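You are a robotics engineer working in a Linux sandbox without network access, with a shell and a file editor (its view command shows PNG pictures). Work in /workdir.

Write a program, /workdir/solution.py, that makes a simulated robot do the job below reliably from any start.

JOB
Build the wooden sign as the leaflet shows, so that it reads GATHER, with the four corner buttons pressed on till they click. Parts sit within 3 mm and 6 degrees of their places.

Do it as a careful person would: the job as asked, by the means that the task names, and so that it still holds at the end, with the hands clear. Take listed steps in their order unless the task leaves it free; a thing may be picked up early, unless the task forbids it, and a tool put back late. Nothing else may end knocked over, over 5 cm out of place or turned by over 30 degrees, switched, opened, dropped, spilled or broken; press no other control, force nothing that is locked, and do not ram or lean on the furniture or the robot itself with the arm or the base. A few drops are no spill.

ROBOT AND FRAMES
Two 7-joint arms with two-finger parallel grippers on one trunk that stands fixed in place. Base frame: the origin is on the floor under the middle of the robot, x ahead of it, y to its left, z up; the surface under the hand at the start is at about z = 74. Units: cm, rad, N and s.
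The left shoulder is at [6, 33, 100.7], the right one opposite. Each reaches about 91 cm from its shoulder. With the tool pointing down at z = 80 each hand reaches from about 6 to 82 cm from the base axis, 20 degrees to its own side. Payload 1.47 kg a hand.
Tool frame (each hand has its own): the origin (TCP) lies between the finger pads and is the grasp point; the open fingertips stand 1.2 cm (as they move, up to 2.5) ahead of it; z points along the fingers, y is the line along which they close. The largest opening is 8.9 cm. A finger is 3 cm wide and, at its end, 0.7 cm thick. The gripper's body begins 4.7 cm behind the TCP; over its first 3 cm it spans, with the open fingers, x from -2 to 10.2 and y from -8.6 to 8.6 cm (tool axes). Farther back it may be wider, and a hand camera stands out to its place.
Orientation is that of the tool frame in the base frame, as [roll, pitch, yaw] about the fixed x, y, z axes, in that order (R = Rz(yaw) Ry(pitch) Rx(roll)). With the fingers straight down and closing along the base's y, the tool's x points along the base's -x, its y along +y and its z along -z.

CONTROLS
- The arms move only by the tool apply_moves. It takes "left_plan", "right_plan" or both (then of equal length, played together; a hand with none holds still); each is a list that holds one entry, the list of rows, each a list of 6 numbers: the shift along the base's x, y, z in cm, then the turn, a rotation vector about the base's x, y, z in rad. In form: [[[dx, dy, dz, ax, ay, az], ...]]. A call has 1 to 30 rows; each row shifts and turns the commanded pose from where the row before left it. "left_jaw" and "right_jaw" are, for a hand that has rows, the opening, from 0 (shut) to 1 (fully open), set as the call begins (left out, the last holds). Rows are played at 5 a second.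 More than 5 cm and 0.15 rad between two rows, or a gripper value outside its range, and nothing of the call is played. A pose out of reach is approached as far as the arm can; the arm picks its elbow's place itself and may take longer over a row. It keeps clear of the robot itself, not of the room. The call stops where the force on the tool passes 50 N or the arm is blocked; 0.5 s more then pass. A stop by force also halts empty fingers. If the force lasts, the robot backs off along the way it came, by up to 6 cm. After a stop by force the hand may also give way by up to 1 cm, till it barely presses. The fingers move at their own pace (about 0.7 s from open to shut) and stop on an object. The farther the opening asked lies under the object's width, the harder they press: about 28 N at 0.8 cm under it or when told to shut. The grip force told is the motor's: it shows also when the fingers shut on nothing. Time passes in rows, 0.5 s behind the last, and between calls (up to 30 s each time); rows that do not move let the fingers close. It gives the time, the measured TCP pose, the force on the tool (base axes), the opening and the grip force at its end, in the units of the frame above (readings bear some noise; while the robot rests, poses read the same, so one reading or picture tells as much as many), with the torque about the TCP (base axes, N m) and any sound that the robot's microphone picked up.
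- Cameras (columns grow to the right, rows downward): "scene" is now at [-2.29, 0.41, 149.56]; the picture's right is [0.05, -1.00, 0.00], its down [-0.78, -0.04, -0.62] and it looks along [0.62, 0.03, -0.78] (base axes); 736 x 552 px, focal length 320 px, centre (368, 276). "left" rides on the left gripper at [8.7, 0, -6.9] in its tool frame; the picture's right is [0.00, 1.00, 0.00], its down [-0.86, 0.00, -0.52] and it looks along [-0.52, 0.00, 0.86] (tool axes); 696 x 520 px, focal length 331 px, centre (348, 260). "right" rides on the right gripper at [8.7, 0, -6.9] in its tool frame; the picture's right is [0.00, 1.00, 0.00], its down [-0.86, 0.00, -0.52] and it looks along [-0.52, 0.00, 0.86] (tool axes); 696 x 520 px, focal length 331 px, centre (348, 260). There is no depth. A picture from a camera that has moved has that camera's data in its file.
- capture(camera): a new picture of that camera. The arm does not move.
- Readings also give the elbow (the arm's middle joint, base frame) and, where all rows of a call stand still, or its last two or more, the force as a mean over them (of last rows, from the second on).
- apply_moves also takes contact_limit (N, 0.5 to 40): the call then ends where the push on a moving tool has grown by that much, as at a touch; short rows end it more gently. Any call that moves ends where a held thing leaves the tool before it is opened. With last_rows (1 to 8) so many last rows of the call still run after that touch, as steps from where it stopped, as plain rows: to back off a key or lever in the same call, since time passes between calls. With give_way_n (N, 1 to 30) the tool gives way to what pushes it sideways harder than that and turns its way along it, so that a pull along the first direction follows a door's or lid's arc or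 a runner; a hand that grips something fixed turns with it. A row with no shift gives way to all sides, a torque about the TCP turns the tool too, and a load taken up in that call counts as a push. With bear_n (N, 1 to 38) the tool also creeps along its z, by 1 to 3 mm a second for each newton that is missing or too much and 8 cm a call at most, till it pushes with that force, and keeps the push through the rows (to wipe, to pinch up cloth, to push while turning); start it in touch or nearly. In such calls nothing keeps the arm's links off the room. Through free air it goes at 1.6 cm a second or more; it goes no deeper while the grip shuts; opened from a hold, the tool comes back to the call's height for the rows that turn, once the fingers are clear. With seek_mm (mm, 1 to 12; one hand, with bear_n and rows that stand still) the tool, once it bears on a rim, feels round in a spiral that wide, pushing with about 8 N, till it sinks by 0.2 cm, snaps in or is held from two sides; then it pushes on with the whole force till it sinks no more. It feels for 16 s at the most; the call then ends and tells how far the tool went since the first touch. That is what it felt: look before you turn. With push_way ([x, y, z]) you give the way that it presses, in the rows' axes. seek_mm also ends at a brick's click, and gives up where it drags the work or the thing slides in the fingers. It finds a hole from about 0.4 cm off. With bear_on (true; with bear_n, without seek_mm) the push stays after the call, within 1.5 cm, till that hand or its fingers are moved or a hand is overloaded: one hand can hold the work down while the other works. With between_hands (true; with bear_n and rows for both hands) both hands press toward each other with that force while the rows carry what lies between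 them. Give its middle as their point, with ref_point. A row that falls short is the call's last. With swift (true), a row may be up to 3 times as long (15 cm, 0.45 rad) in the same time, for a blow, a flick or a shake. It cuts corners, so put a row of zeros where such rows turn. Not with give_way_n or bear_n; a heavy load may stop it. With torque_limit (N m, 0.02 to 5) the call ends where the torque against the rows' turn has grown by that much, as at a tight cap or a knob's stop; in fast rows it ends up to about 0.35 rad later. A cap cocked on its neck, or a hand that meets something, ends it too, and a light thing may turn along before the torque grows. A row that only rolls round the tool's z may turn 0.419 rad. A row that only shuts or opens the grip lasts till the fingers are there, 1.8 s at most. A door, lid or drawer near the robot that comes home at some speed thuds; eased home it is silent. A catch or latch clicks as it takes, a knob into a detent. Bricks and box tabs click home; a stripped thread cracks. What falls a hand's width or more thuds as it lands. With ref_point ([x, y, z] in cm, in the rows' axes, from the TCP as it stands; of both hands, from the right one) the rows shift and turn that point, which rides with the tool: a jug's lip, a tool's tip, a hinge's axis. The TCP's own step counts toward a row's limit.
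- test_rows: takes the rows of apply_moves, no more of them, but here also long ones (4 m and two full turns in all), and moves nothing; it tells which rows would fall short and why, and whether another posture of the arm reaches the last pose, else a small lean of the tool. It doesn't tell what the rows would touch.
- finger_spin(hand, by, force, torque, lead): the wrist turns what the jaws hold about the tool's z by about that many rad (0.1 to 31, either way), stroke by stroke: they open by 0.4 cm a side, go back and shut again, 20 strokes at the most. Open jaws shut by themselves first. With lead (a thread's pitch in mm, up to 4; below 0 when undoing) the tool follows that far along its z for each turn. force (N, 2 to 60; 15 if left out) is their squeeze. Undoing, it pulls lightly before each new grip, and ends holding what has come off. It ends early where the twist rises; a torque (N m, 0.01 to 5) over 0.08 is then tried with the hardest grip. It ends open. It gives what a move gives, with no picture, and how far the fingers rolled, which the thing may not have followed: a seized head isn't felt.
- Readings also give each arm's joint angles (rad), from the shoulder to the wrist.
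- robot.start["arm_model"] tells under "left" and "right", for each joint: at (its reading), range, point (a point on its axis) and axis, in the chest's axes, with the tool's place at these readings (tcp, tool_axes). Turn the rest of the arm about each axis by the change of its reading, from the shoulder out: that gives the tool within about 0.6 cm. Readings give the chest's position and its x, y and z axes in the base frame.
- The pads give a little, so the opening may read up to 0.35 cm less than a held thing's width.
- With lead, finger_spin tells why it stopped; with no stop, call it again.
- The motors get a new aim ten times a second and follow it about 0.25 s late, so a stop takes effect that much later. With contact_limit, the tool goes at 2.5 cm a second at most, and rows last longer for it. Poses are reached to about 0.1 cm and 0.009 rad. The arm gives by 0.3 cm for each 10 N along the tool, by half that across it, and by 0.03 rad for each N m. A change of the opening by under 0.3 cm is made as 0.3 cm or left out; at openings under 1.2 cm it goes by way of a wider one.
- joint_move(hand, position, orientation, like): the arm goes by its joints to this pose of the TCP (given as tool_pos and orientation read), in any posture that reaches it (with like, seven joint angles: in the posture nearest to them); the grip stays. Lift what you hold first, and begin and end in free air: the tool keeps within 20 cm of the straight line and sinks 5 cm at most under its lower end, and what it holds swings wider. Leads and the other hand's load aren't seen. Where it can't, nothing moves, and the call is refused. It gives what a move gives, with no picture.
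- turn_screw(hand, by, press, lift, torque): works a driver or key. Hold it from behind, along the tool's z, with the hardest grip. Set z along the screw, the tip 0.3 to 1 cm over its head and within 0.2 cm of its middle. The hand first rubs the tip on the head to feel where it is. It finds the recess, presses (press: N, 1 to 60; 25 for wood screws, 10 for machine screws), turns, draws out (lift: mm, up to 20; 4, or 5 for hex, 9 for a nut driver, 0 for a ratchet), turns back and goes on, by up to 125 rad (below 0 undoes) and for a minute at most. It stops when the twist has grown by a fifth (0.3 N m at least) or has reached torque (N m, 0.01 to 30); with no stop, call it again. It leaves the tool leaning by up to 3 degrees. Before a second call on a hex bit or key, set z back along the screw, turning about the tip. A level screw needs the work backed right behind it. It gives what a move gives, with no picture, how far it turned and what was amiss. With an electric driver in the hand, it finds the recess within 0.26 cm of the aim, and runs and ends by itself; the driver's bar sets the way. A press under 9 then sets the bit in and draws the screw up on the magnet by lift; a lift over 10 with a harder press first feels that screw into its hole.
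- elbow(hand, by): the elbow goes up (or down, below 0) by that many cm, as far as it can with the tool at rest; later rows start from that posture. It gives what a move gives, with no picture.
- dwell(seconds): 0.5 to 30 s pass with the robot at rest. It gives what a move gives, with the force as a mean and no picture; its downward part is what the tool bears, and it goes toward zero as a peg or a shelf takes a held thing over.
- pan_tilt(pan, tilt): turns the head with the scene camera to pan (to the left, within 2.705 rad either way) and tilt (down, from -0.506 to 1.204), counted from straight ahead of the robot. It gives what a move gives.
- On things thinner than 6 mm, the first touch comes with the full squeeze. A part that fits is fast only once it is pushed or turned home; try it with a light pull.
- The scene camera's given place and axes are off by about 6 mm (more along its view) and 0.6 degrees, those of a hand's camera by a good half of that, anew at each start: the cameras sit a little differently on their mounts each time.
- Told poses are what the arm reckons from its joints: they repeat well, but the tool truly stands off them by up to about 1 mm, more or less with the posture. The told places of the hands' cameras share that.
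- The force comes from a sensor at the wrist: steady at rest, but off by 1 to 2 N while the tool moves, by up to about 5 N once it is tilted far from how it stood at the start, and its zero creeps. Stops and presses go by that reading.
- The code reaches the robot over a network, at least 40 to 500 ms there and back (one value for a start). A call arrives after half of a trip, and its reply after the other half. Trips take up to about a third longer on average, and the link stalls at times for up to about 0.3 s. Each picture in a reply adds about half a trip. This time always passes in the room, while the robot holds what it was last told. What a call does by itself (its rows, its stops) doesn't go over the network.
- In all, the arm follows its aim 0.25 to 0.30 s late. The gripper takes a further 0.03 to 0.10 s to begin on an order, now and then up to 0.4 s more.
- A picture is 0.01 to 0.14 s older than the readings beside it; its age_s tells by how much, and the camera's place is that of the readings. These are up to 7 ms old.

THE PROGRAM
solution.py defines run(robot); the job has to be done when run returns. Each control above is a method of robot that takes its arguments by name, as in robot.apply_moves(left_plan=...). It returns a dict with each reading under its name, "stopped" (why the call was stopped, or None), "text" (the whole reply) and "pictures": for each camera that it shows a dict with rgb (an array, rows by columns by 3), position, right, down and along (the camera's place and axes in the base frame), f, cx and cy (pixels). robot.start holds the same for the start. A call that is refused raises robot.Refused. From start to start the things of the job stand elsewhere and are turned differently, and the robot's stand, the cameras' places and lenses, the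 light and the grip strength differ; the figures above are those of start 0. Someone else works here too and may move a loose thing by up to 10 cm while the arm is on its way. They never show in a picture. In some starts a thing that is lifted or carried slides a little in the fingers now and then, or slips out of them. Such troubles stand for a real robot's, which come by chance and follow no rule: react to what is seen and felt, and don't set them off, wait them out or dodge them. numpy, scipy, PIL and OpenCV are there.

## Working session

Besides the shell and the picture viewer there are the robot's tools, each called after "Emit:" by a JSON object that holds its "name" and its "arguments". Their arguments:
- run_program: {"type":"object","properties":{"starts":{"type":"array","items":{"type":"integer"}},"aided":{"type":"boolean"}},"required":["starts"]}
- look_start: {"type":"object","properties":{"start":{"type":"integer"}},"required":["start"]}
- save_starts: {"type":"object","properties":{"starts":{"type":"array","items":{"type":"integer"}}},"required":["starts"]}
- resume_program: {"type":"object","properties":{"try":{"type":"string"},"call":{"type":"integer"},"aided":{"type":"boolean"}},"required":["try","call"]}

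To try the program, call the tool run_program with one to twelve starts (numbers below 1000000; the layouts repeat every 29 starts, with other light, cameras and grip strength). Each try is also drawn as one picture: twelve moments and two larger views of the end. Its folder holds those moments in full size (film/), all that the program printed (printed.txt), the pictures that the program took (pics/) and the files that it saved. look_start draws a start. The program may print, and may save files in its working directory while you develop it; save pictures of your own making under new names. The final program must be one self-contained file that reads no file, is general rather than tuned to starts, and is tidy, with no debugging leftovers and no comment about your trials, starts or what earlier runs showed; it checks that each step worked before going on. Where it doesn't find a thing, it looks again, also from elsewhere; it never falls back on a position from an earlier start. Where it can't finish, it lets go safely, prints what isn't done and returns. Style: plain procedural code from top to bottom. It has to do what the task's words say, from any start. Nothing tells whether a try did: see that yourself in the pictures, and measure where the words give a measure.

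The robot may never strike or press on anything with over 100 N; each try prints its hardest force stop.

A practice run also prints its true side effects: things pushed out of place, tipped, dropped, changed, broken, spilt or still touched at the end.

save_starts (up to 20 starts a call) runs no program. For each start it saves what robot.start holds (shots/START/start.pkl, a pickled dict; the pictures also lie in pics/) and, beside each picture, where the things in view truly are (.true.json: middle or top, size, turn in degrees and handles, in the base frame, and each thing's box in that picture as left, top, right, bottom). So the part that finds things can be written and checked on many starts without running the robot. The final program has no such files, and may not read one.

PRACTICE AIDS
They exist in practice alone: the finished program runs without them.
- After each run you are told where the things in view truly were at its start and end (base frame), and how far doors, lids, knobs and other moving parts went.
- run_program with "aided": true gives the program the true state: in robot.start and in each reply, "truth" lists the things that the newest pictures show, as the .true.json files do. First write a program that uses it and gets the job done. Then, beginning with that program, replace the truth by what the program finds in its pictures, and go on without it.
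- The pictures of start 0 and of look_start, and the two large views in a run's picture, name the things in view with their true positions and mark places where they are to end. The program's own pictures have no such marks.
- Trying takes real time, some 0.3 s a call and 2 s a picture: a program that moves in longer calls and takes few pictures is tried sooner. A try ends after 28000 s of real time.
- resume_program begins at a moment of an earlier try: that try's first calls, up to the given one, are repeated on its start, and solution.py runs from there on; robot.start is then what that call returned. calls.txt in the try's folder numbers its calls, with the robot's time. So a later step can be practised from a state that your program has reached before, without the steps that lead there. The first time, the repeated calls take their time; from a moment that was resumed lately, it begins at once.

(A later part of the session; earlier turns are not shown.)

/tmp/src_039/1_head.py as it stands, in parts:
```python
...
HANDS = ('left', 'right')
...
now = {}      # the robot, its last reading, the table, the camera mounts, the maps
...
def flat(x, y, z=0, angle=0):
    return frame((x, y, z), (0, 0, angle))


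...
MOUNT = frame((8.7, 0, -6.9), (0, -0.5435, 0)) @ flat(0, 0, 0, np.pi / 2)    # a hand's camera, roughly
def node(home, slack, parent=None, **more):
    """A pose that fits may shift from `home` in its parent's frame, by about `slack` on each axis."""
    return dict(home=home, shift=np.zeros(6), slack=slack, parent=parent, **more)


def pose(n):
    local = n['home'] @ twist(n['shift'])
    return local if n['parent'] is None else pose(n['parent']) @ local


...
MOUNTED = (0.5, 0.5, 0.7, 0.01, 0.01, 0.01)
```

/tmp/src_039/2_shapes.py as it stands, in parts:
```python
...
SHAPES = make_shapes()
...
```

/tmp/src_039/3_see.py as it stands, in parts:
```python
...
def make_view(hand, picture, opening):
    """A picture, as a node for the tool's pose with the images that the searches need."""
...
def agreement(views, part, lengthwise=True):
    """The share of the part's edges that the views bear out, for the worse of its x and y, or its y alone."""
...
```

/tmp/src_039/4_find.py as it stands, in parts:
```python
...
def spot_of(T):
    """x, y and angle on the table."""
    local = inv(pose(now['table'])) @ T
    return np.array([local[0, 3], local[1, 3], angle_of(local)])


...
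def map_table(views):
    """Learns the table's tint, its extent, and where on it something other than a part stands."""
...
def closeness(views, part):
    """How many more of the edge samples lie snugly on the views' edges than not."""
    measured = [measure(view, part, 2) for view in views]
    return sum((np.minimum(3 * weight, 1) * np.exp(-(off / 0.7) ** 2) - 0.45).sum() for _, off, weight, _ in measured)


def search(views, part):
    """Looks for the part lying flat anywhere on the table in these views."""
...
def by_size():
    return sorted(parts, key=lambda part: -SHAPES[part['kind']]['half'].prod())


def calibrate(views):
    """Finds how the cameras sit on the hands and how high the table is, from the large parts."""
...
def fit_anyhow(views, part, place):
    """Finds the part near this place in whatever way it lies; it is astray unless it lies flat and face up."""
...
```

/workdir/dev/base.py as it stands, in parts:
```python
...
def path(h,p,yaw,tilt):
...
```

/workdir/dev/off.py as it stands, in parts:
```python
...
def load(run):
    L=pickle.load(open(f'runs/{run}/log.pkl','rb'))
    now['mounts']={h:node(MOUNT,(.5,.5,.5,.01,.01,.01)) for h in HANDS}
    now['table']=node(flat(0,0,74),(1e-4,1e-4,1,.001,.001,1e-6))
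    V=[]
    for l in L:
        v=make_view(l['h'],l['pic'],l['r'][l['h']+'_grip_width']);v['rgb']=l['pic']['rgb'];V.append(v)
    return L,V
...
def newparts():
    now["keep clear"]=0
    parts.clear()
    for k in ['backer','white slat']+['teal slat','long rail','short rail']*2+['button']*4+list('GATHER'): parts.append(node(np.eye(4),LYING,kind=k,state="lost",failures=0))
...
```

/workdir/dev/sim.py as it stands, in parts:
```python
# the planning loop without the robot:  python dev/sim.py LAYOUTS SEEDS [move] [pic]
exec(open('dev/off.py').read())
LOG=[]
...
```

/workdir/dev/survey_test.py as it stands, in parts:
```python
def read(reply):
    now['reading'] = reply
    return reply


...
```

View /workdir/runs/039_start415/film.png

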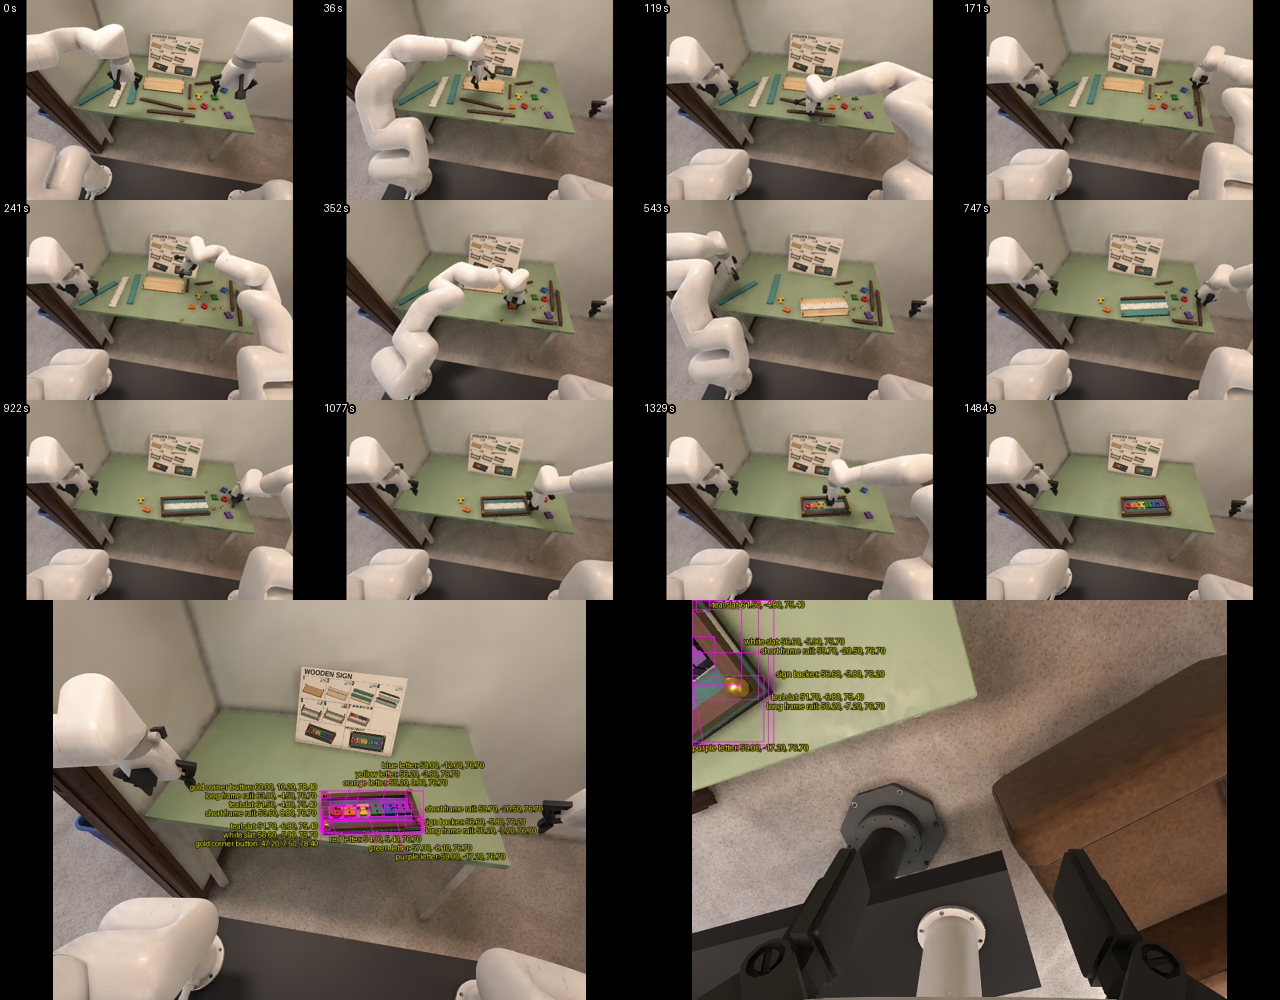

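Emit:
{"name": "run_program", "arguments": {"starts": [338,339,340,341,342,343,344,345]}}

```text
start 338: the program ran to its end; ended at 1203 s after 781 calls; force stops 0; side effects: none; picture: runs/040_start338/film.png
truly, at the start (base frame, cm): sign backer middle [66.2, 6.0, 76.2], turned -90.0 degrees; teal slat middle [57.5, 27.6, 74.5], turned 174.0 degrees; long frame rail middle [43.2, 2.1, 74.8], turned -97.0 degrees; short frame rail middle [64.4, -13.1, 74.8], turned -93.0 degrees; teal slat middle [71.4, 53.1, 74.5], turned -158.0 degrees; long frame rail middle [51.7, 6.0, 74.8], turned -90.0 degrees; short frame rail middle [83.6, -14.8, 74.8], turned 75.0 degrees; red letter middle [60.4, -39.3, 74.8], turned 110.0 degrees; orange letter middle [60.2, -19.5, 74.8], turned 56.0 degrees; yellow letter middle [49.5, -36.4, 74.8], turned -48.0 degrees; green letter middle [57.6, -30.9, 74.8], turned -66.0 degrees; blue letter middle [49.3, -24.0, 74.8], turned -60.0 degrees; purple letter middle [44.5, -45.5, 74.8], turned -95.0 degrees; white slat middle [58.1, 38.8, 74.8], turned -4.0 degrees; gold corner button middle [76.5, -7.8, 74.8], turned 98.0 degrees; gold corner button middle [80.2, -33.0, 74.8], turned 161.0 degrees
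truly, at the end (base frame, cm): sign backer middle [49.7, 0.0, 76.2], turned -89.0 degrees; teal slat middle [54.7, 0.1, 75.4], turned 91.0 degrees; long frame rail middle [56.2, 0.1, 76.7], turned -89.0 degrees; short frame rail middle [49.4, 15.0, 76.7], turned -89.0 degrees; teal slat middle [44.7, -0.1, 75.4], turned -89.0 degrees; long frame rail middle [43.1, -0.1, 76.7], turned 91.0 degrees; short frame rail middle [49.9, -15.0, 76.7], turned 91.0 degrees; red letter middle [49.5, 11.5, 76.7], turned -89.0 degrees; orange letter middle [49.5, 6.9, 76.7], turned -89.0 degrees; yellow letter middle [49.6, 2.3, 76.7], turned -89.0 degrees; green letter middle [49.8, -2.3, 76.7], turned -89.0 degrees; blue letter middle [49.9, -7.0, 76.7], turned -89.0 degrees; purple letter middle [49.9, -11.5, 76.7], turned -89.0 degrees; white slat middle [49.7, -0.1, 75.7], turned -89.0 degrees; gold corner button middle [56.4, -14.9, 78.4], turned -3.0 degrees; gold corner button middle [43.4, -15.1, 78.4], turned 65.0 degrees
The sign is built and reads GATHER.

start 339: the program ran to its end; ended at 2186 s after 1175 calls; force stops 0; side effects: none; picture: runs/040_start339/film.png
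truly, at the start (base frame, cm): sign backer middle [68.4, 1.5, 76.2], turned -86.0 degrees; teal slat middle [74.1, 26.7, 74.5], turned -10.0 degrees; long frame rail middle [51.3, 6.4, 74.8], turned -91.0 degrees; short frame rail middle [65.6, -24.4, 74.8], turned -107.0 degrees; teal slat middle [73.1, 51.2, 74.5], turned 175.0 degrees; long frame rail middle [55.7, 0.1, 74.8], turned -90.0 degrees; short frame rail middle [84.0, -22.9, 74.8], turned -13.0 degrees; red letter middle [76.6, -36.1, 74.8], turned 166.0 degrees; orange letter middle [52.3, -22.6, 74.8], turned -83.0 degrees; yellow letter middle [84.3, -35.5, 74.8], turned 120.0 degrees; green letter middle [55.4, -36.6, 74.8], turned 21.0 degrees; blue letter middle [75.7, -51.0, 74.8], turned 179.0 degrees; purple letter middle [47.1, -29.7, 74.8], turned -154.0 degrees; white slat middle [76.1, 37.5, 74.8], turned -5.0 degrees; gold corner button middle [76.9, -27.6, 74.8], turned -178.0 degrees; gold corner button middle [59.8, -43.0, 74.8], turned -97.0 degrees
truly, at the end (base frame, cm): sign backer middle [56.1, -0.1, 76.2], turned -79.0 degrees; teal slat middle [61.0, 0.9, 75.4], turned 101.0 degrees; long frame rail middle [49.7, -1.3, 76.7], turned 101.0 degrees; short frame rail middle [53.4, 14.7, 76.7], turned -79.0 degrees; teal slat middle [51.2, -1.0, 75.4], turned -79.0 degrees; long frame rail middle [62.5, 1.2, 76.7], turned 101.0 degrees; short frame rail middle [59.0, -14.8, 76.7], turned 101.0 degrees; red letter middle [54.0, 11.2, 76.7], turned -79.0 degrees; orange letter middle [54.9, 6.6, 76.7], turned -79.0 degrees; yellow letter middle [55.7, 2.1, 76.7], turned -79.0 degrees; green letter middle [56.6, -2.4, 76.7], turned -79.0 degrees; blue letter middle [57.5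, -6.9, 76.7], turned -79.0 degrees; purple letter middle [58.3, -11.4, 76.7], turned -79.0 degrees; white slat middle [56.2, -0.1, 75.7], turned -79.0 degrees; gold corner button middle [59.7, 15.9, 78.4], turned -100.0 degrees; gold corner button middle [46.9, 13.4, 78.4], turned -75.0 degrees
The sign is built and reads GATHER.

start 340: the program ran to its end; ended at 1256 s after 759 calls; force stops 0; side effects: none; picture: runs/040_start340/film.png
truly, at the start (base frame, cm): sign backer middle [67.9, 1.7, 76.2], turned -91.0 degrees; teal slat middle [61.9, 22.3, 74.5], turned 1.0 degrees; long frame rail middle [47.0, 1.4, 74.8], turned -91.0 degrees; short frame rail middle [69.7, -18.2, 74.8], turned -86.0 degrees; teal slat middle [65.9, 46.4, 74.5], turned -15.0 degrees; long frame rail middle [53.6, -3.5, 74.8], turned -95.0 degrees; short frame rail middle [79.4, -25.2, 74.8], turned 71.0 degrees; red letter middle [77.8, -33.9, 74.8], turned 14.0 degrees; orange letter middle [46.4, -20.8, 74.8], turned -21.0 degrees; yellow letter middle [63.8, -51.6, 74.8], turned -81.0 degrees; green letter middle [67.5, -35.6, 74.8], turned -29.0 degrees; blue letter middle [54.6, -37.6, 74.8], turned 98.0 degrees; purple letter middle [48.3, -28.1, 74.8], turned -75.0 degrees; white slat middle [64.9, 33.0, 74.8], turned -4.0 degrees; gold corner button middle [61.1, -39.8, 74.8], turned -28.0 degrees; gold corner button middle [53.2, -44.6, 74.8], turned 132.0 degrees
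truly, at the end (base frame, cm): sign backer middle [49.4, -0.4, 76.2], turned -89.0 degrees; teal slat middle [54.4, -0.3, 75.4], turned 91.0 degrees; long frame rail middle [55.9, -0.3, 76.7], turned 91.0 degrees; short frame rail middle [49.1, 14.6, 76.7], turned -89.0 degrees; teal slat middle [44.4, -0.5, 75.4], turned -89.0 degrees; long frame rail middle [42.8, -0.5, 76.7], turned -89.0 degrees; short frame rail middle [49.6, -15.4, 76.7], turned 91.0 degrees; red letter middle [49.2, 11.1, 76.7], turned -89.0 degrees; orange letter middle [49.3, 6.5, 76.7], turned -89.0 degrees; yellow letter middle [49.3, 1.9, 76.7], turned -89.0 degrees; green letter middle [49.4, -2.7, 76.7], turned -89.0 degrees; blue letter middle [49.5, -7.3, 76.7], turned -89.0 degrees; purple letter middle [49.6, -11.8, 76.7], turned -89.0 degrees; white slat middle [49.4, -0.4, 75.7], turned -89.0 degrees; gold corner button middle [55.6, 14.7, 78.4], turned -30.0 degrees; gold corner button middle [42.6, 14.5, 78.4], turned 140.0 degrees
The sign is built and reads GATHER.

start 341: the program ran to its end; ended at 2163 s after 1071 calls; force stops 0; side effects: none; picture: runs/040_start341/film.png
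truly, at the start (base frame, cm): sign backer middle [64.8, 11.5, 76.2], turned -93.0 degrees; teal slat middle [58.4, 33.9, 74.5], turned -1.0 degrees; long frame rail middle [45.6, 8.8, 74.8], turned -88.0 degrees; short frame rail middle [78.3, -12.7, 74.8], turned 172.0 degrees; teal slat middle [62.0, 58.4, 74.5], turned 146.0 degrees; long frame rail middle [52.6, 10.3, 74.8], turned -86.0 degrees; short frame rail middle [59.1, -16.3, 74.8], turned -98.0 degrees; red letter middle [44.2, -22.3, 74.8], turned 2.0 degrees; orange letter middle [45.5, -15.5, 74.8], turned -87.0 degrees; yellow letter middle [52.2, -29.5, 74.8], turned 107.0 degrees; green letter middle [87.8, -35.0, 74.8], turned 180.0 degrees; blue letter middle [63.8, -36.4, 74.8], turned -131.0 degrees; purple letter middle [71.4, -14.8, 74.8], turned 55.0 degrees; white slat middle [62.0, 41.4, 74.8], turned 0.0 degrees; gold corner button middle [82.2, 15.1, 74.8], turned -70.0 degrees; gold corner button middle [70.9, -23.3, 74.8], turned 130.0 degrees
truly, at the end (base frame, cm): sign backer middle [49.2, 6.0, 76.2], turned -89.0 degrees; teal slat middle [54.2, 6.1, 75.4], turned -89.0 degrees; long frame rail middle [42.7, 5.8, 76.7], turned -89.0 degrees; short frame rail middle [49.5, -9.0, 76.7], turned 91.0 degrees; teal slat middle [44.2, 5.9, 75.4], turned -89.0 degrees; long frame rail middle [55.7, 6.1, 76.7], turned -89.0 degrees; short frame rail middle [48.9, 21.0, 76.7], turned -89.0 degrees; red letter middle [48.9, 17.5, 76.7], turned -89.0 degrees; orange letter middle [49.1, 12.9, 76.7], turned -89.0 degrees; yellow letter middle [49.2, 8.3, 76.7], turned -89.0 degrees; green letter middle [49.2, 3.7, 76.7], turned -89.0 degrees; blue letter middle [49.4, -0.9, 76.7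], turned -89.0 degrees; purple letter middle [49.4, -5.5, 76.7], turned -88.0 degrees; white slat middle [49.2, 6.0, 75.7], turned -89.0 degrees; gold corner button middle [56.0, -8.9, 78.4], turned -138.0 degrees; gold corner button middle [55.4, 21.1, 78.4], turned -105.0 degrees
The sign is built and reads GATHER.

start 342: the program ran to its end; ended at 1613 s after 849 calls; force stops 0; side effects: none; picture: runs/040_start342/film.png
truly, at the start (base frame, cm): sign backer middle [65.1, -1.4, 76.2], turned -90.0 degrees; teal slat middle [60.2, 22.2, 74.5], turned -1.0 degrees; long frame rail middle [45.5, 1.0, 74.8], turned -90.0 degrees; short frame rail middle [65.0, -21.7, 74.8], turned -88.0 degrees; teal slat middle [61.5, 44.6, 74.5], turned -163.0 degrees; long frame rail middle [41.1, -0.7, 74.8], turned -91.0 degrees; short frame rail middle [74.3, -27.6, 74.8], turned -80.0 degrees; red letter middle [45.6, -36.4, 74.8], turned 149.0 degrees; orange letter middle [53.3, -37.0, 74.8], turned 52.0 degrees; yellow letter middle [49.3, -27.8, 74.8], turned 117.0 degrees; green letter middle [82.9, -35.9, 74.8], turned 15.0 degrees; blue letter middle [68.7, -42.3, 74.8], turned 147.0 degrees; purple letter middle [52.9, -44.8, 74.8], turned -125.0 degrees; white slat middle [61.4, 32.2, 74.8], turned 4.0 degrees; gold corner button middle [77.5, 2.4, 74.8], turned 9.0 degrees; gold corner button middle [48.3, -19.0, 74.8], turned -110.0 degrees
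truly, at the end (base frame, cm): sign backer middle [56.3, -0.3, 76.2], turned -89.0 degrees; teal slat middle [61.3, -0.2, 75.4], turned 91.0 degrees; long frame rail middle [49.7, -0.3, 76.7], turned -90.0 degrees; short frame rail middle [56.1, 14.7, 76.7], turned -90.0 degrees; teal slat middle [51.2, -0.3, 75.4], turned -90.0 degrees; long frame rail middle [62.8, -0.2, 76.7], turned 91.0 degrees; short frame rail middle [56.4, -15.3, 76.7], turned -89.0 degrees; red letter middle [56.1, 11.2, 76.7], turned -89.0 degrees; orange letter middle [56.2, 6.6, 76.7], turned -90.0 degrees; yellow letter middle [56.2, 2.1, 76.7], turned -89.0 degrees; green letter middle [56.3, -2.5, 76.7], turned -89.0 degrees; blue letter middle [56.4, -7.1, 76.7], turned -89.0 degrees; purple letter middle [56.4, -11.7, 76.7], turned -89.0 degrees; white slat middle [56.3, -0.2, 75.7], turned -89.0 degrees; gold corner button middle [62.9, -15.2, 78.4], turned 20.0 degrees; gold corner button middle [49.6, 14.6, 78.4], turned 154.0 degrees
The sign is built and reads GATHER.

start 343: the program ran to its end; ended at 1461 s after 897 calls; force stops 0; side effects: none; picture: runs/040_start343/film.png
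truly, at the start (base frame, cm): sign backer middle [64.2, 8.5, 76.2], turned -96.0 degrees; teal slat middle [60.2, 29.5, 74.5], turned 0.0 degrees; long frame rail middle [46.0, 4.2, 74.8], turned -91.0 degrees; short frame rail middle [90.1, -21.0, 74.8], turned -178.0 degrees; teal slat middle [67.5, 51.0, 74.5], turned 12.0 degrees; long frame rail middle [51.3, 9.4, 74.8], turned -90.0 degrees; short frame rail middle [70.7, -24.2, 74.8], turned -123.0 degrees; red letter middle [53.2, -31.3, 74.8], turned -4.0 degrees; orange letter middle [55.1, -21.5, 74.8], turned 114.0 degrees; yellow letter middle [72.9, -34.4, 74.8], turned -171.0 degrees; green letter middle [44.5, -43.7, 74.8], turned -113.0 degrees; blue letter middle [54.9, -13.3, 74.8], turned 129.0 degrees; purple letter middle [44.3, -23.1, 74.8], turned 85.0 degrees; white slat middle [61.9, 36.4, 74.8], turned 1.0 degrees; gold corner button middle [68.8, -11.5, 74.8], turned -78.0 degrees; gold corner button middle [71.0, -41.2, 74.8], turned -167.0 degrees
truly, at the end (base frame, cm): sign backer middle [49.0, 0.2, 76.2], turned -89.0 degrees; teal slat middle [54.0, 0.3, 75.4], turned 91.0 degrees; long frame rail middle [55.5, 0.3, 76.7], turned -89.0 degrees; short frame rail middle [49.3, -14.8, 76.7], turned -89.0 degrees; teal slat middle [44.0, 0.2, 75.4], turned -89.0 degrees; long frame rail middle [42.5, 0.1, 76.7], turned 91.0 degrees; short frame rail middle [48.8, 15.2, 76.7], turned -89.0 degrees; red letter middle [48.8, 11.7, 76.7], turned -89.0 degrees; orange letter middle [49.0, 7.1, 76.7], turned -89.0 degrees; yellow letter middle [49.0, 2.4, 76.7], turned -89.0 degrees; green letter middle [49.1, -2.1, 76.7], turned -89.0 degrees; blue letter middle [49.2, -6.7, 76.7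], turned -89.0 degrees; purple letter middle [49.3, -11.4, 76.7], turned -89.0 degrees; white slat middle [49.1, 0.2, 75.7], turned -89.0 degrees; gold corner button middle [42.3, 15.1, 78.4], turned -57.0 degrees; gold corner button middle [55.3, 15.3, 78.4], turned 174.0 degrees
The sign is built and reads GATHER.

start 344: the program ran to its end; ended at 1325 s after 840 calls; force stops 0; side effects: none; picture: runs/040_start344/film.png
truly, at the start (base frame, cm): sign backer middle [64.0, 5.0, 76.2], turned -93.0 degrees; teal slat middle [57.9, 30.5, 74.5], turned 0.0 degrees; long frame rail middle [44.5, 9.1, 74.8], turned -89.0 degrees; short frame rail middle [77.5, -1.8, 74.8], turned -16.0 degrees; teal slat middle [59.6, 52.0, 74.5], turned 20.0 degrees; long frame rail middle [52.6, 9.6, 74.8], turned -89.0 degrees; short frame rail middle [62.0, -23.3, 74.8], turned -82.0 degrees; red letter middle [81.1, -33.6, 74.8], turned -128.0 degrees; orange letter middle [43.8, -42.8, 74.8], turned -60.0 degrees; yellow letter middle [53.9, -16.5, 74.8], turned 170.0 degrees; green letter middle [59.4, -29.5, 74.8], turned 13.0 degrees; blue letter middle [46.6, -15.8, 74.8], turned -112.0 degrees; purple letter middle [49.7, -31.6, 74.8], turned -163.0 degrees; white slat middle [71.4, 39.4, 74.8], turned -3.0 degrees; gold corner button middle [69.6, -33.2, 74.8], turned -156.0 degrees; gold corner button middle [74.3, -16.5, 74.8], turned -128.0 degrees
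truly, at the end (base frame, cm): sign backer middle [58.0, -3.9, 76.2], turned -80.0 degrees; teal slat middle [63.0, -3.0, 75.4], turned 100.0 degrees; long frame rail middle [51.6, -5.0, 76.7], turned -80.0 degrees; short frame rail middle [60.8, -18.6, 76.7], turned -80.0 degrees; teal slat middle [53.1, -4.7, 75.4], turned -80.0 degrees; long frame rail middle [64.5, -2.7, 76.7], turned 100.0 degrees; short frame rail middle [55.4, 10.9, 76.7], turned -80.0 degrees; red letter middle [56.0, 7.5, 76.7], turned -80.0 degrees; orange letter middle [56.8, 3.0, 76.7], turned -80.0 degrees; yellow letter middle [57.7, -1.5, 76.7], turned -80.0 degrees; green letter middle [58.5, -6.0, 76.7], turned -80.0 degrees; blue letter middle [59.4, -10.6, 76.7], turned -80.0 degrees; purple letter middle [60.2, -15.1, 76.7], turned -80.0 degrees; white slat middle [58.1, -3.8, 75.7], turned -80.0 degrees; gold corner button middle [48.9, 9.7, 78.4], turned -91.0 degrees; gold corner button middle [54.3, -19.8, 78.4], turned -153.0 degrees
The sign is built and reads GATHER.

start 345: the program ran to its end; ended at 1212 s after 738 calls; force stops 0; side effects: none; picture: runs/040_start345/film.png
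truly, at the start (base frame, cm): sign backer middle [69.8, -3.3, 76.2], turned -94.0 degrees; teal slat middle [58.3, 19.1, 74.5], turned 1.0 degrees; long frame rail middle [43.8, -6.3, 74.8], turned -97.0 degrees; short frame rail middle [71.0, -38.9, 74.8], turned 117.0 degrees; teal slat middle [69.8, 37.4, 74.5], turned 6.0 degrees; long frame rail middle [50.3, -5.3, 74.8], turned -92.0 degrees; short frame rail middle [73.6, -27.0, 74.8], turned -107.0 degrees; red letter middle [69.0, -51.5, 74.8], turned -168.0 degrees; orange letter middle [55.2, -26.4, 74.8], turned 128.0 degrees; yellow letter middle [53.1, -45.2, 74.8], turned 28.0 degrees; green letter middle [50.5, -34.6, 74.8], turned -11.0 degrees; blue letter middle [54.7, -56.6, 74.8], turned -176.0 degrees; purple letter middle [46.0, -28.1, 74.8], turned 93.0 degrees; white slat middle [57.0, 28.6, 74.8], turned 3.0 degrees; gold corner button middle [46.1, -55.3, 74.8], turned 144.0 degrees; gold corner button middle [58.5, -32.9, 74.8], turned 101.0 degrees
truly, at the end (base frame, cm): sign backer middle [56.3, -3.9, 76.2], turned -90.0 degrees; teal slat middle [51.3, -3.9, 75.4], turned -90.0 degrees; long frame rail middle [62.8, -3.8, 76.7], turned 90.0 degrees; short frame rail middle [56.3, -18.8, 76.7], turned 90.0 degrees; teal slat middle [61.3, -3.8, 75.4], turned 90.0 degrees; long frame rail middle [49.8, -3.9, 76.7], turned -90.0 degrees; short frame rail middle [56.2, 11.1, 76.7], turned -90.0 degrees; red letter middle [56.2, 7.7, 76.7], turned -90.0 degrees; orange letter middle [56.2, 3.0, 76.7], turned -90.0 degrees; yellow letter middle [56.3, -1.5, 76.7], turned -90.0 degrees; green letter middle [56.3, -6.1, 76.7], turned -90.0 degrees; blue letter middle [56.4, -10.7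, 76.7], turned -90.0 degrees; purple letter middle [56.4, -15.3, 76.7], turned -90.0 degrees; white slat middle [56.3, -3.8, 75.7], turned -90.0 degrees; gold corner button middle [49.7, 11.1, 78.4], turned 83.0 degrees; gold corner button middle [49.9, -18.9, 78.4], turned 67.0 degrees
The sign is built and reads GATHER.
```

View /workdir/runs/040_start341/film.png

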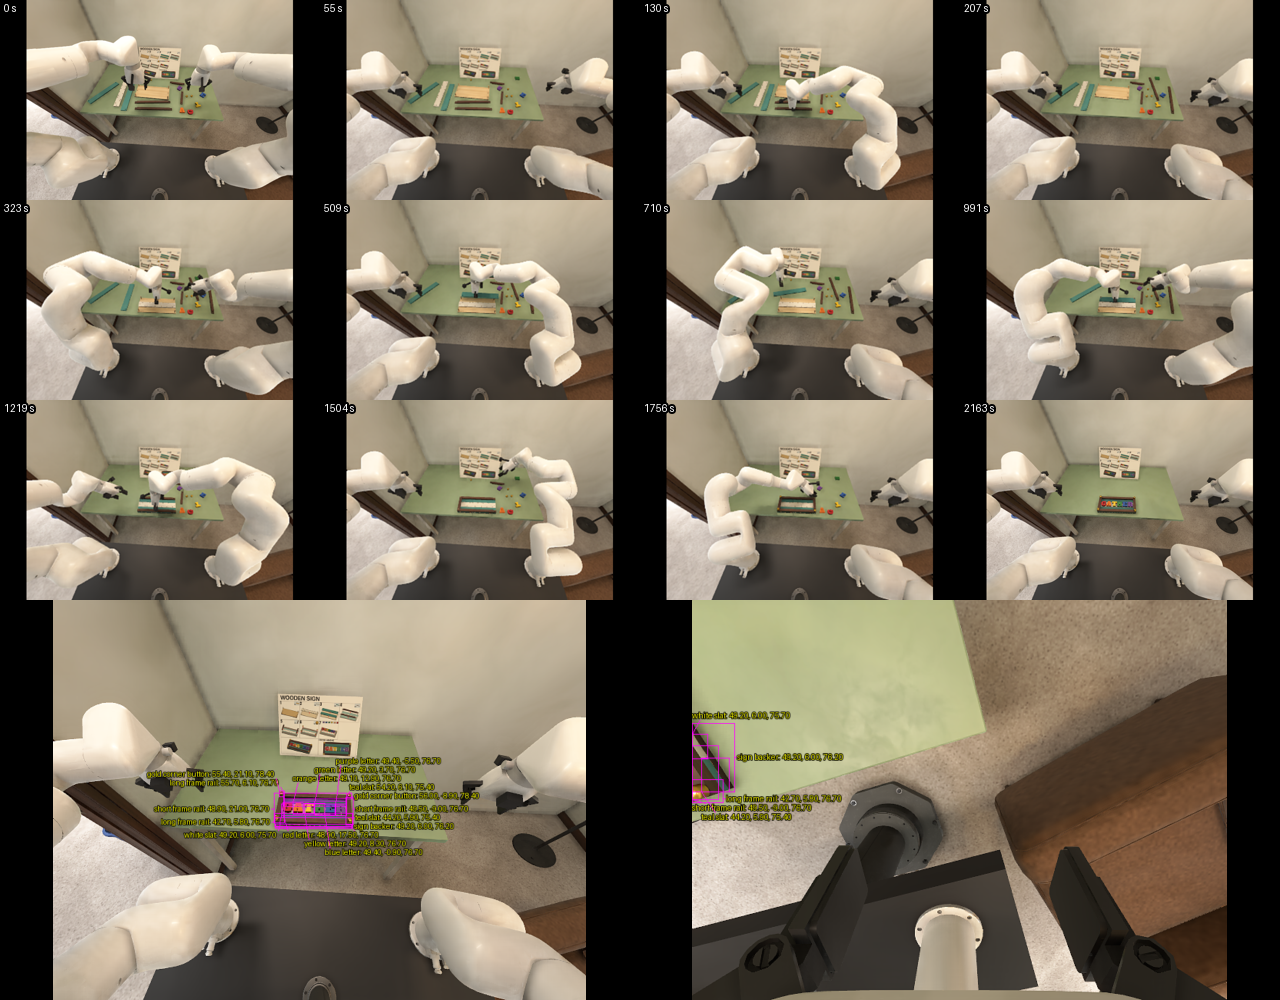

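```bash
cd /workdir; ls runs/040_start341 runs/040_start341/film; ls runs/040_start341/pics | head -5; ls runs/040_start341/pics | wc -l; head -c 1200 runs/040_start341/calls.txt; grep -c . runs/040_start341/calls.txt; grep -i -n "left the\|thud" runs/040_start341/calls.txt | cut -c1-200 | head; python - <<'E'
import json,glob
f=sorted(glob.glob('shots/*/pics/*scene*.true.json')+glob.glob('shots/*/*scene*.true.json'))[0]
for t in json.load(open(f))[:3] if isinstance(json.load(open(f)),list) else [json.load(open(f))]: print(str(t)[:700])
E
```

```text
runs/040_start341:
calls.txt
film
film.png
pics
printed.txt
solution.py

runs/040_start341/film:
00_0s.png
01_55s.png
02_130s.png
03_207s.png
04_323s.png
05_509s.png
06_710s.png
07_991s.png
08_1219s.png
09_1504s.png
10_1756s.png
11_2163s.png
000_left.json
000_left.png
000_right.json
000_right.png
000_scene.json
588
1 6.3 s apply_moves
2 7.4 s joint_move
3 13.8 s apply_moves
4 15.1 s joint_move
5 15.3 s capture
6 15.7 s capture
7 17.6 s apply_moves
8 17.9 s capture
9 20.5 s apply_moves
10 20.7 s capture
11 23.5 s apply_moves
12 23.7 s capture
13 26.3 s apply_moves
14 26.5 s capture
15 30.5 s apply_moves
16 30.7 s capture
17 33.3 s apply_moves
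18 33.5 s capture
19 39.5 s apply_moves
20 39.8 s capture
21 42.1 s apply_moves
22 42.4 s capture
23 43.9 s apply_moves
24 48.5 s apply_moves
25 53.4 s joint_move
26 55.4 s apply_moves
27 55.6 s capture
28 58.3 s apply_moves
29 58.5 s capture
30 61.3 s apply_moves
31 61.5 s capture
32 64.1 s apply_moves
33 64.3 s capture
34 68.3 s apply_moves
35 68.6 s capture
36 71.1 s apply_moves
37 71.4 s capture
38 77.3 s apply_moves
39 77.6 s capture
40 80.0 s apply_moves
41 80.2 s capture
42 81.8 s apply_moves
43 86.4 s apply_moves
44 89.0 s joint_move
45 123.2 s apply_moves
46 123.4 s capture
47 125.8 s apply_moves
48 126.1 s capture
49 127.6 s apply_moves
50 130.3 s apply_moves
51 131.5 s apply_moves
52 132.7 s apply_moves
53 134.8 s apply_moves
54 139.4 s apply_moves
55 141.8 s apply_moves
56 143.4 s apply_moves
57 147.6 s apply_moves
58 150.2 s apply_moves
59 151071
{'time_s': 0.0, 'things': [{'name': 'sign backer', 'centre': [62.8, 1.8, 76.2], 'size': [32.0, 15.0, 4.4], 'yaw': -90.0, 'tilt': 0, 'foot_top_z': [74.0, 78.4], 'box': [319, 240, 426, 284]}, {'name': 'teal slat', 'centre': [57.0, 23.8, 74.5], 'size': [32.0, 4.9, 1.0], 'yaw': -2.0, 'tilt': 0, 'foot_top_z': [74.0, 75.0], 'box': [278, 241, 315, 321]}, {'name': 'long frame rail', 'centre': [45.5, 2.1, 74.8], 'size': [32.0, 2.0, 1.6], 'yaw': -88.0, 'tilt': 0, 'foot_top_z': [74.0, 75.6], 'box': [312, 303, 427, 313]}, {'name': 'short frame rail', 'centre': [75.9, -10.7, 74.8], 'size': [2.0, 15.0, 1.6], 'yaw': -177.0, 'tilt': 0, 'foot_top_z': [74.0, 75.6], 'box': [389, 229, 434, 237]}, {'name': 'teal
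```

```bash
cd /workdir; python - <<'E'
import cv2,glob,json,numpy as np,os
fs=sorted(glob.glob('runs/040_start341/pics/*.png'))
print(open(fs[10].replace('.png','.json')).read()[:400])
caps=[l.split() for l in open('runs/040_start341/calls.txt') if 'capture' in l]
print(len(fs),len(caps),[os.path.basename(f) for f in fs[:8]])
T={f:float(c[1]) for f,c in zip(fs[3:],caps)}
print([(os.path.basename(f)[:5],int(t)) for f,t in T.items() if 370<t<1060])
E
```

```text
{"position": [59.88, 11.95, 95.94], "right": [0.7837, -0.621, 0.0036], "down": [-0.6198, -0.7825, -0.0597], "along": [0.0399, 0.0446, -0.9982], "f": 331.3, "cx": 348.0, "cy": 260.0, "age_s": 0.034}
294 291 ['000_left.png', '000_right.png', '000_scene.png', '007_left.png', '008_right.png', '010_left.png', '013_left.png', '015_left.png']
[('1110_', 375), ('1116_', 377), ('1121_', 380), ('1123_', 383), ('1127_', 396), ('1129_', 399), ('112_l', 403), ('114_l', 407), ('129_l', 525), ('132_l', 538), ('134_l', 542), ('136_l', 546), ('140_r', 550), ('143_r', 618), ('145_r', 621), ('147_r', 625), ('152_l', 629), ('154_l', 699), ('166_l', 702), ('167_r', 706), ('169_l', 710), ('170_r', 732), ('172_l', 734), ('173_r', 758), ('176_l', 761), ('177_r', 764), ('180_l', 767), ('181_r', 773), ('188_l', 776), ('189_r', 779), ('196_l', 781), ('199_l', 794), ('211_l', 798), ('214_l', 801), ('216_l', 805), ('218_l', 829), ('222_r', 832), ('224_r', 836), ('227_r', 840), ('229_r', 906), ('233_l', 910), ('235_l', 914), ('238_l', 917), ('240_l', 941), ('283_r', 943), ('290_l', 967), ('292_l', 967), ('294_l', 969), ('296_l', 970), ('322_r', 972), ('324_r', 972), ('326_r', 974), ('328_r', 974), ('351_l', 976), ('353_l', 977), ('355_l', 994), ('358_l', 994), ('362_l', 1003), ('364_l', 1003), ('379_l', 1019), ('381_l', 1021), ('383_l', 1044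), ('385_l', 1045), ('389_r', 1047), ('391_r', 1047), ('393_r', 1049), ('395_r', 1049), ('400_l', 1051), ('402_l', 1052)]
```

```bash
cd /workdir; python - <<'E'
import cv2,glob,json,numpy as np,os
fs=sorted(glob.glob('runs/040_start341/pics/*.png'),key=lambda f:int(os.path.basename(f).split('_')[0]))
caps=[l.split() for l in open('runs/040_start341/calls.txt') if 'capture' in l]
L=[(f,float(c[1])) for f,c in zip(fs[3:],caps) if 370<float(c[1])<1000]
print([(os.path.basename(f)[:5],int(t)) for f,t in L])
pick=L[3:10]+L[14:18]+L[22:24]+L[-14:-7:3]
ims=[]
for f,t in pick[:16]:
    im=cv2.resize(cv2.imread(f),(348,260),interpolation=cv2.INTER_AREA);cv2.putText(im,'%d %s'%(t,os.path.basename(f)[:5]),(4,16),0,.55,(0,0,255),2);ims.append(im)
cv2.imwrite('/tmp/m341.png',np.vstack([np.hstack(ims[i:i+4]) for i in range(0,16,4)]))
E
```

```text
[('222_r', 375), ('224_r', 377), ('227_r', 380), ('229_r', 383), ('233_l', 396), ('235_l', 399), ('238_l', 403), ('240_l', 407), ('283_r', 525), ('290_l', 538), ('292_l', 542), ('294_l', 546), ('296_l', 550), ('322_r', 618), ('324_r', 621), ('326_r', 625), ('328_r', 629), ('351_l', 699), ('353_l', 702), ('355_l', 706), ('358_l', 710), ('362_l', 732), ('364_l', 734), ('379_l', 758), ('381_l', 761), ('383_l', 764), ('385_l', 767), ('389_r', 773), ('391_r', 776), ('393_r', 779), ('395_r', 781), ('400_l', 794), ('402_l', 798), ('404_l', 801), ('406_l', 805), ('410_l', 829), ('412_l', 832), ('415_l', 836), ('417_l', 840), ('441_l', 906), ('443_l', 910), ('445_l', 914), ('447_l', 917), ('452_l', 941), ('454_l', 943), ('465_l', 967), ('466_r', 967), ('468_l', 969), ('469_r', 970), ('471_l', 972), ('472_r', 972), ('474_l', 974), ('475_r', 974), ('477_l', 976), ('478_r', 977), ('483_l', 994), ('484_r', 994)]
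```

View /tmp/m341.png

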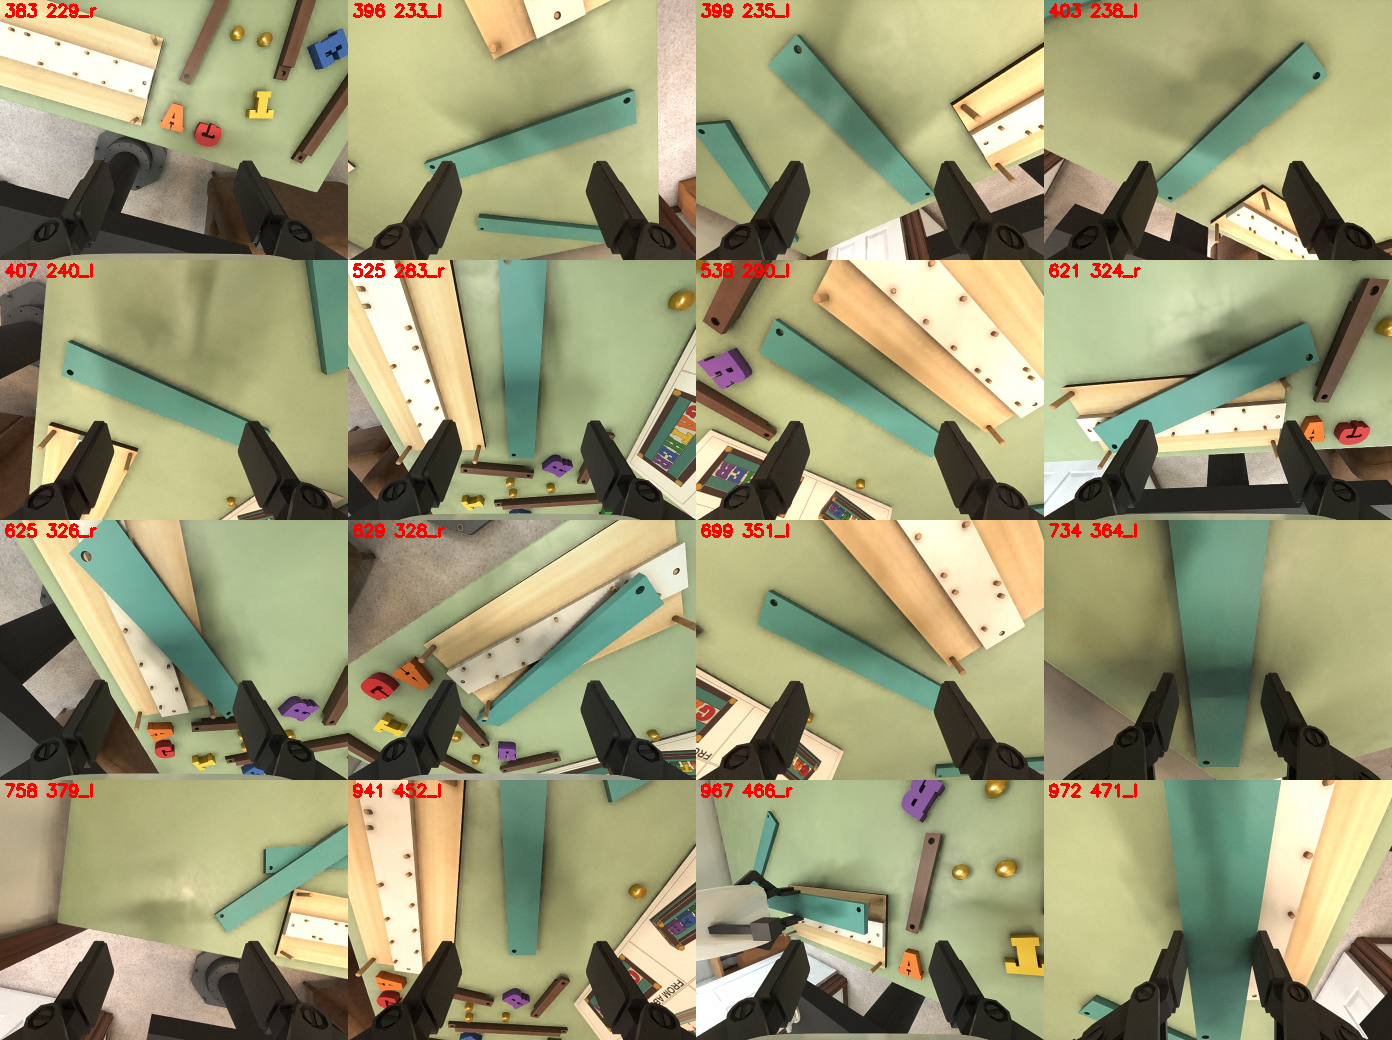

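```bash
cd /workdir; cat > dev/replay.py <<'E'
# views of a final-build run, from its saved pictures
exec(open('dev/off.py').read())
def pics(run):
    fs=sorted(glob.glob(f'runs/{run}/pics/*.png'),key=lambda f:int(os.path.basename(f).split('_')[0]))[3:]
    return fs
def view_of(f):
    p=json.load(open(f.replace('.png','.json')));p['rgb']=cv2.imread(f)[...,::-1]
    v=make_view(os.path.basename(f).split('_')[1][:-4],p,8.9);v['rgb']=p['rgb'];return v
def start(run):
    now['mounts']={h:node(MOUNT,MOUNTED) for h in HANDS}
    now['table']=node(flat(0,0,74),(1e-4,1e-4,1,.001,.001,1e-6));newparts()
    V=[view_of(f) for f in pics(run)[2:18]]
    map_table(V);calibrate(V)
    for p in by_size():
        if p['state']=='lost': search(V,p)
def numbered(run,ns): return [view_of(glob.glob(f'runs/{run}/pics/{n:03d}_*.png')[0]) for n in ns]
E
cat > /tmp/c3.py <<'E'
exec(open('dev/replay.py').read())
run='040_start341';start(run)
teal=[p for p in parts if p['kind']=='teal slat'];print([spot_of(pose(p)) for p in teal])
part=min(teal,key=lambda p:pose(p)[1,3])
for p in parts:
    if p['kind']!='teal slat': p['state']='lost'
for ns,place in (((233,235,238,240),(58,33)),((290,292,294,296),(64,8)),((351,353,355,358),(66,10))):
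    V=numbered(run,ns)
    for seed in range(4):
        np.random.seed(seed);part['state']='lost'
        ok=search(V,part);c=closeness(V,part);place=pose(part)[:2,3]
        r=fit_anyhow(V,part,place);T=pose(part)
        print(ns,ok,'%.0f'%c,r,part['state'],(T@SHAPES['teal slat']['middle'])[:3,3],T[:3,2],'%.0f %.2f'%(closeness(V,part),agreement(V,part)))
E
OMP_NUM_THREADS=1 python /tmp/c3.py
```

```text
[array([58.345, 33.902, -0.01 ]), array([61.913, 58.387,  2.553])]
(233, 235, 238, 240) True 176 True astray [58.525 34.152 74.538] [-0.003 -0.005 -1.   ] 307 0.51
(233, 235, 238, 240) True 176 True astray [58.524 34.152 74.538] [-0.003 -0.005 -1.   ] 306 0.51
(233, 235, 238, 240) True 176 True loose [58.429 34.153 74.482] [ 0.003 -0.     1.   ] 177 0.45
(233, 235, 238, 240) True 176 True astray [58.526 34.152 74.537] [-0.003 -0.005 -1.   ] 306 0.50
(290, 292, 294, 296) True -64 True astray [63.979  3.743 74.28 ] [-0.007  0.003 -1.   ] 165 0.56
(290, 292, 294, 296) True -64 True astray [63.979  3.743 74.28 ] [-0.007  0.003 -1.   ] 165 0.56
(290, 292, 294, 296) True -64 True astray [63.979  3.744 74.28 ] [-0.007  0.003 -1.   ] 165 0.56
(290, 292, 294, 296) True -64 True astray [63.979  3.743 74.28 ] [-0.007  0.003 -1.   ] 165 0.56
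(351, 353, 355, 358) True 183 True loose [64.904 14.072 74.46 ] [ 0.003 -0.     1.   ] 188 0.60
(351, 353, 355, 358) True 183 True loose [64.904 14.072 74.46 ] [ 0.003 -0.     1.   ] 188 0.60
(351, 353, 355, 358) True 183 True loose [64.904 14.072 74.46 ] [ 0.003 -0.     1.   ] 188 0.60
(351, 353, 355, 358) True 183 True loose [64.904 14.072 74.46 ] [ 0.003 -0.     1.   ] 188 0.60
```

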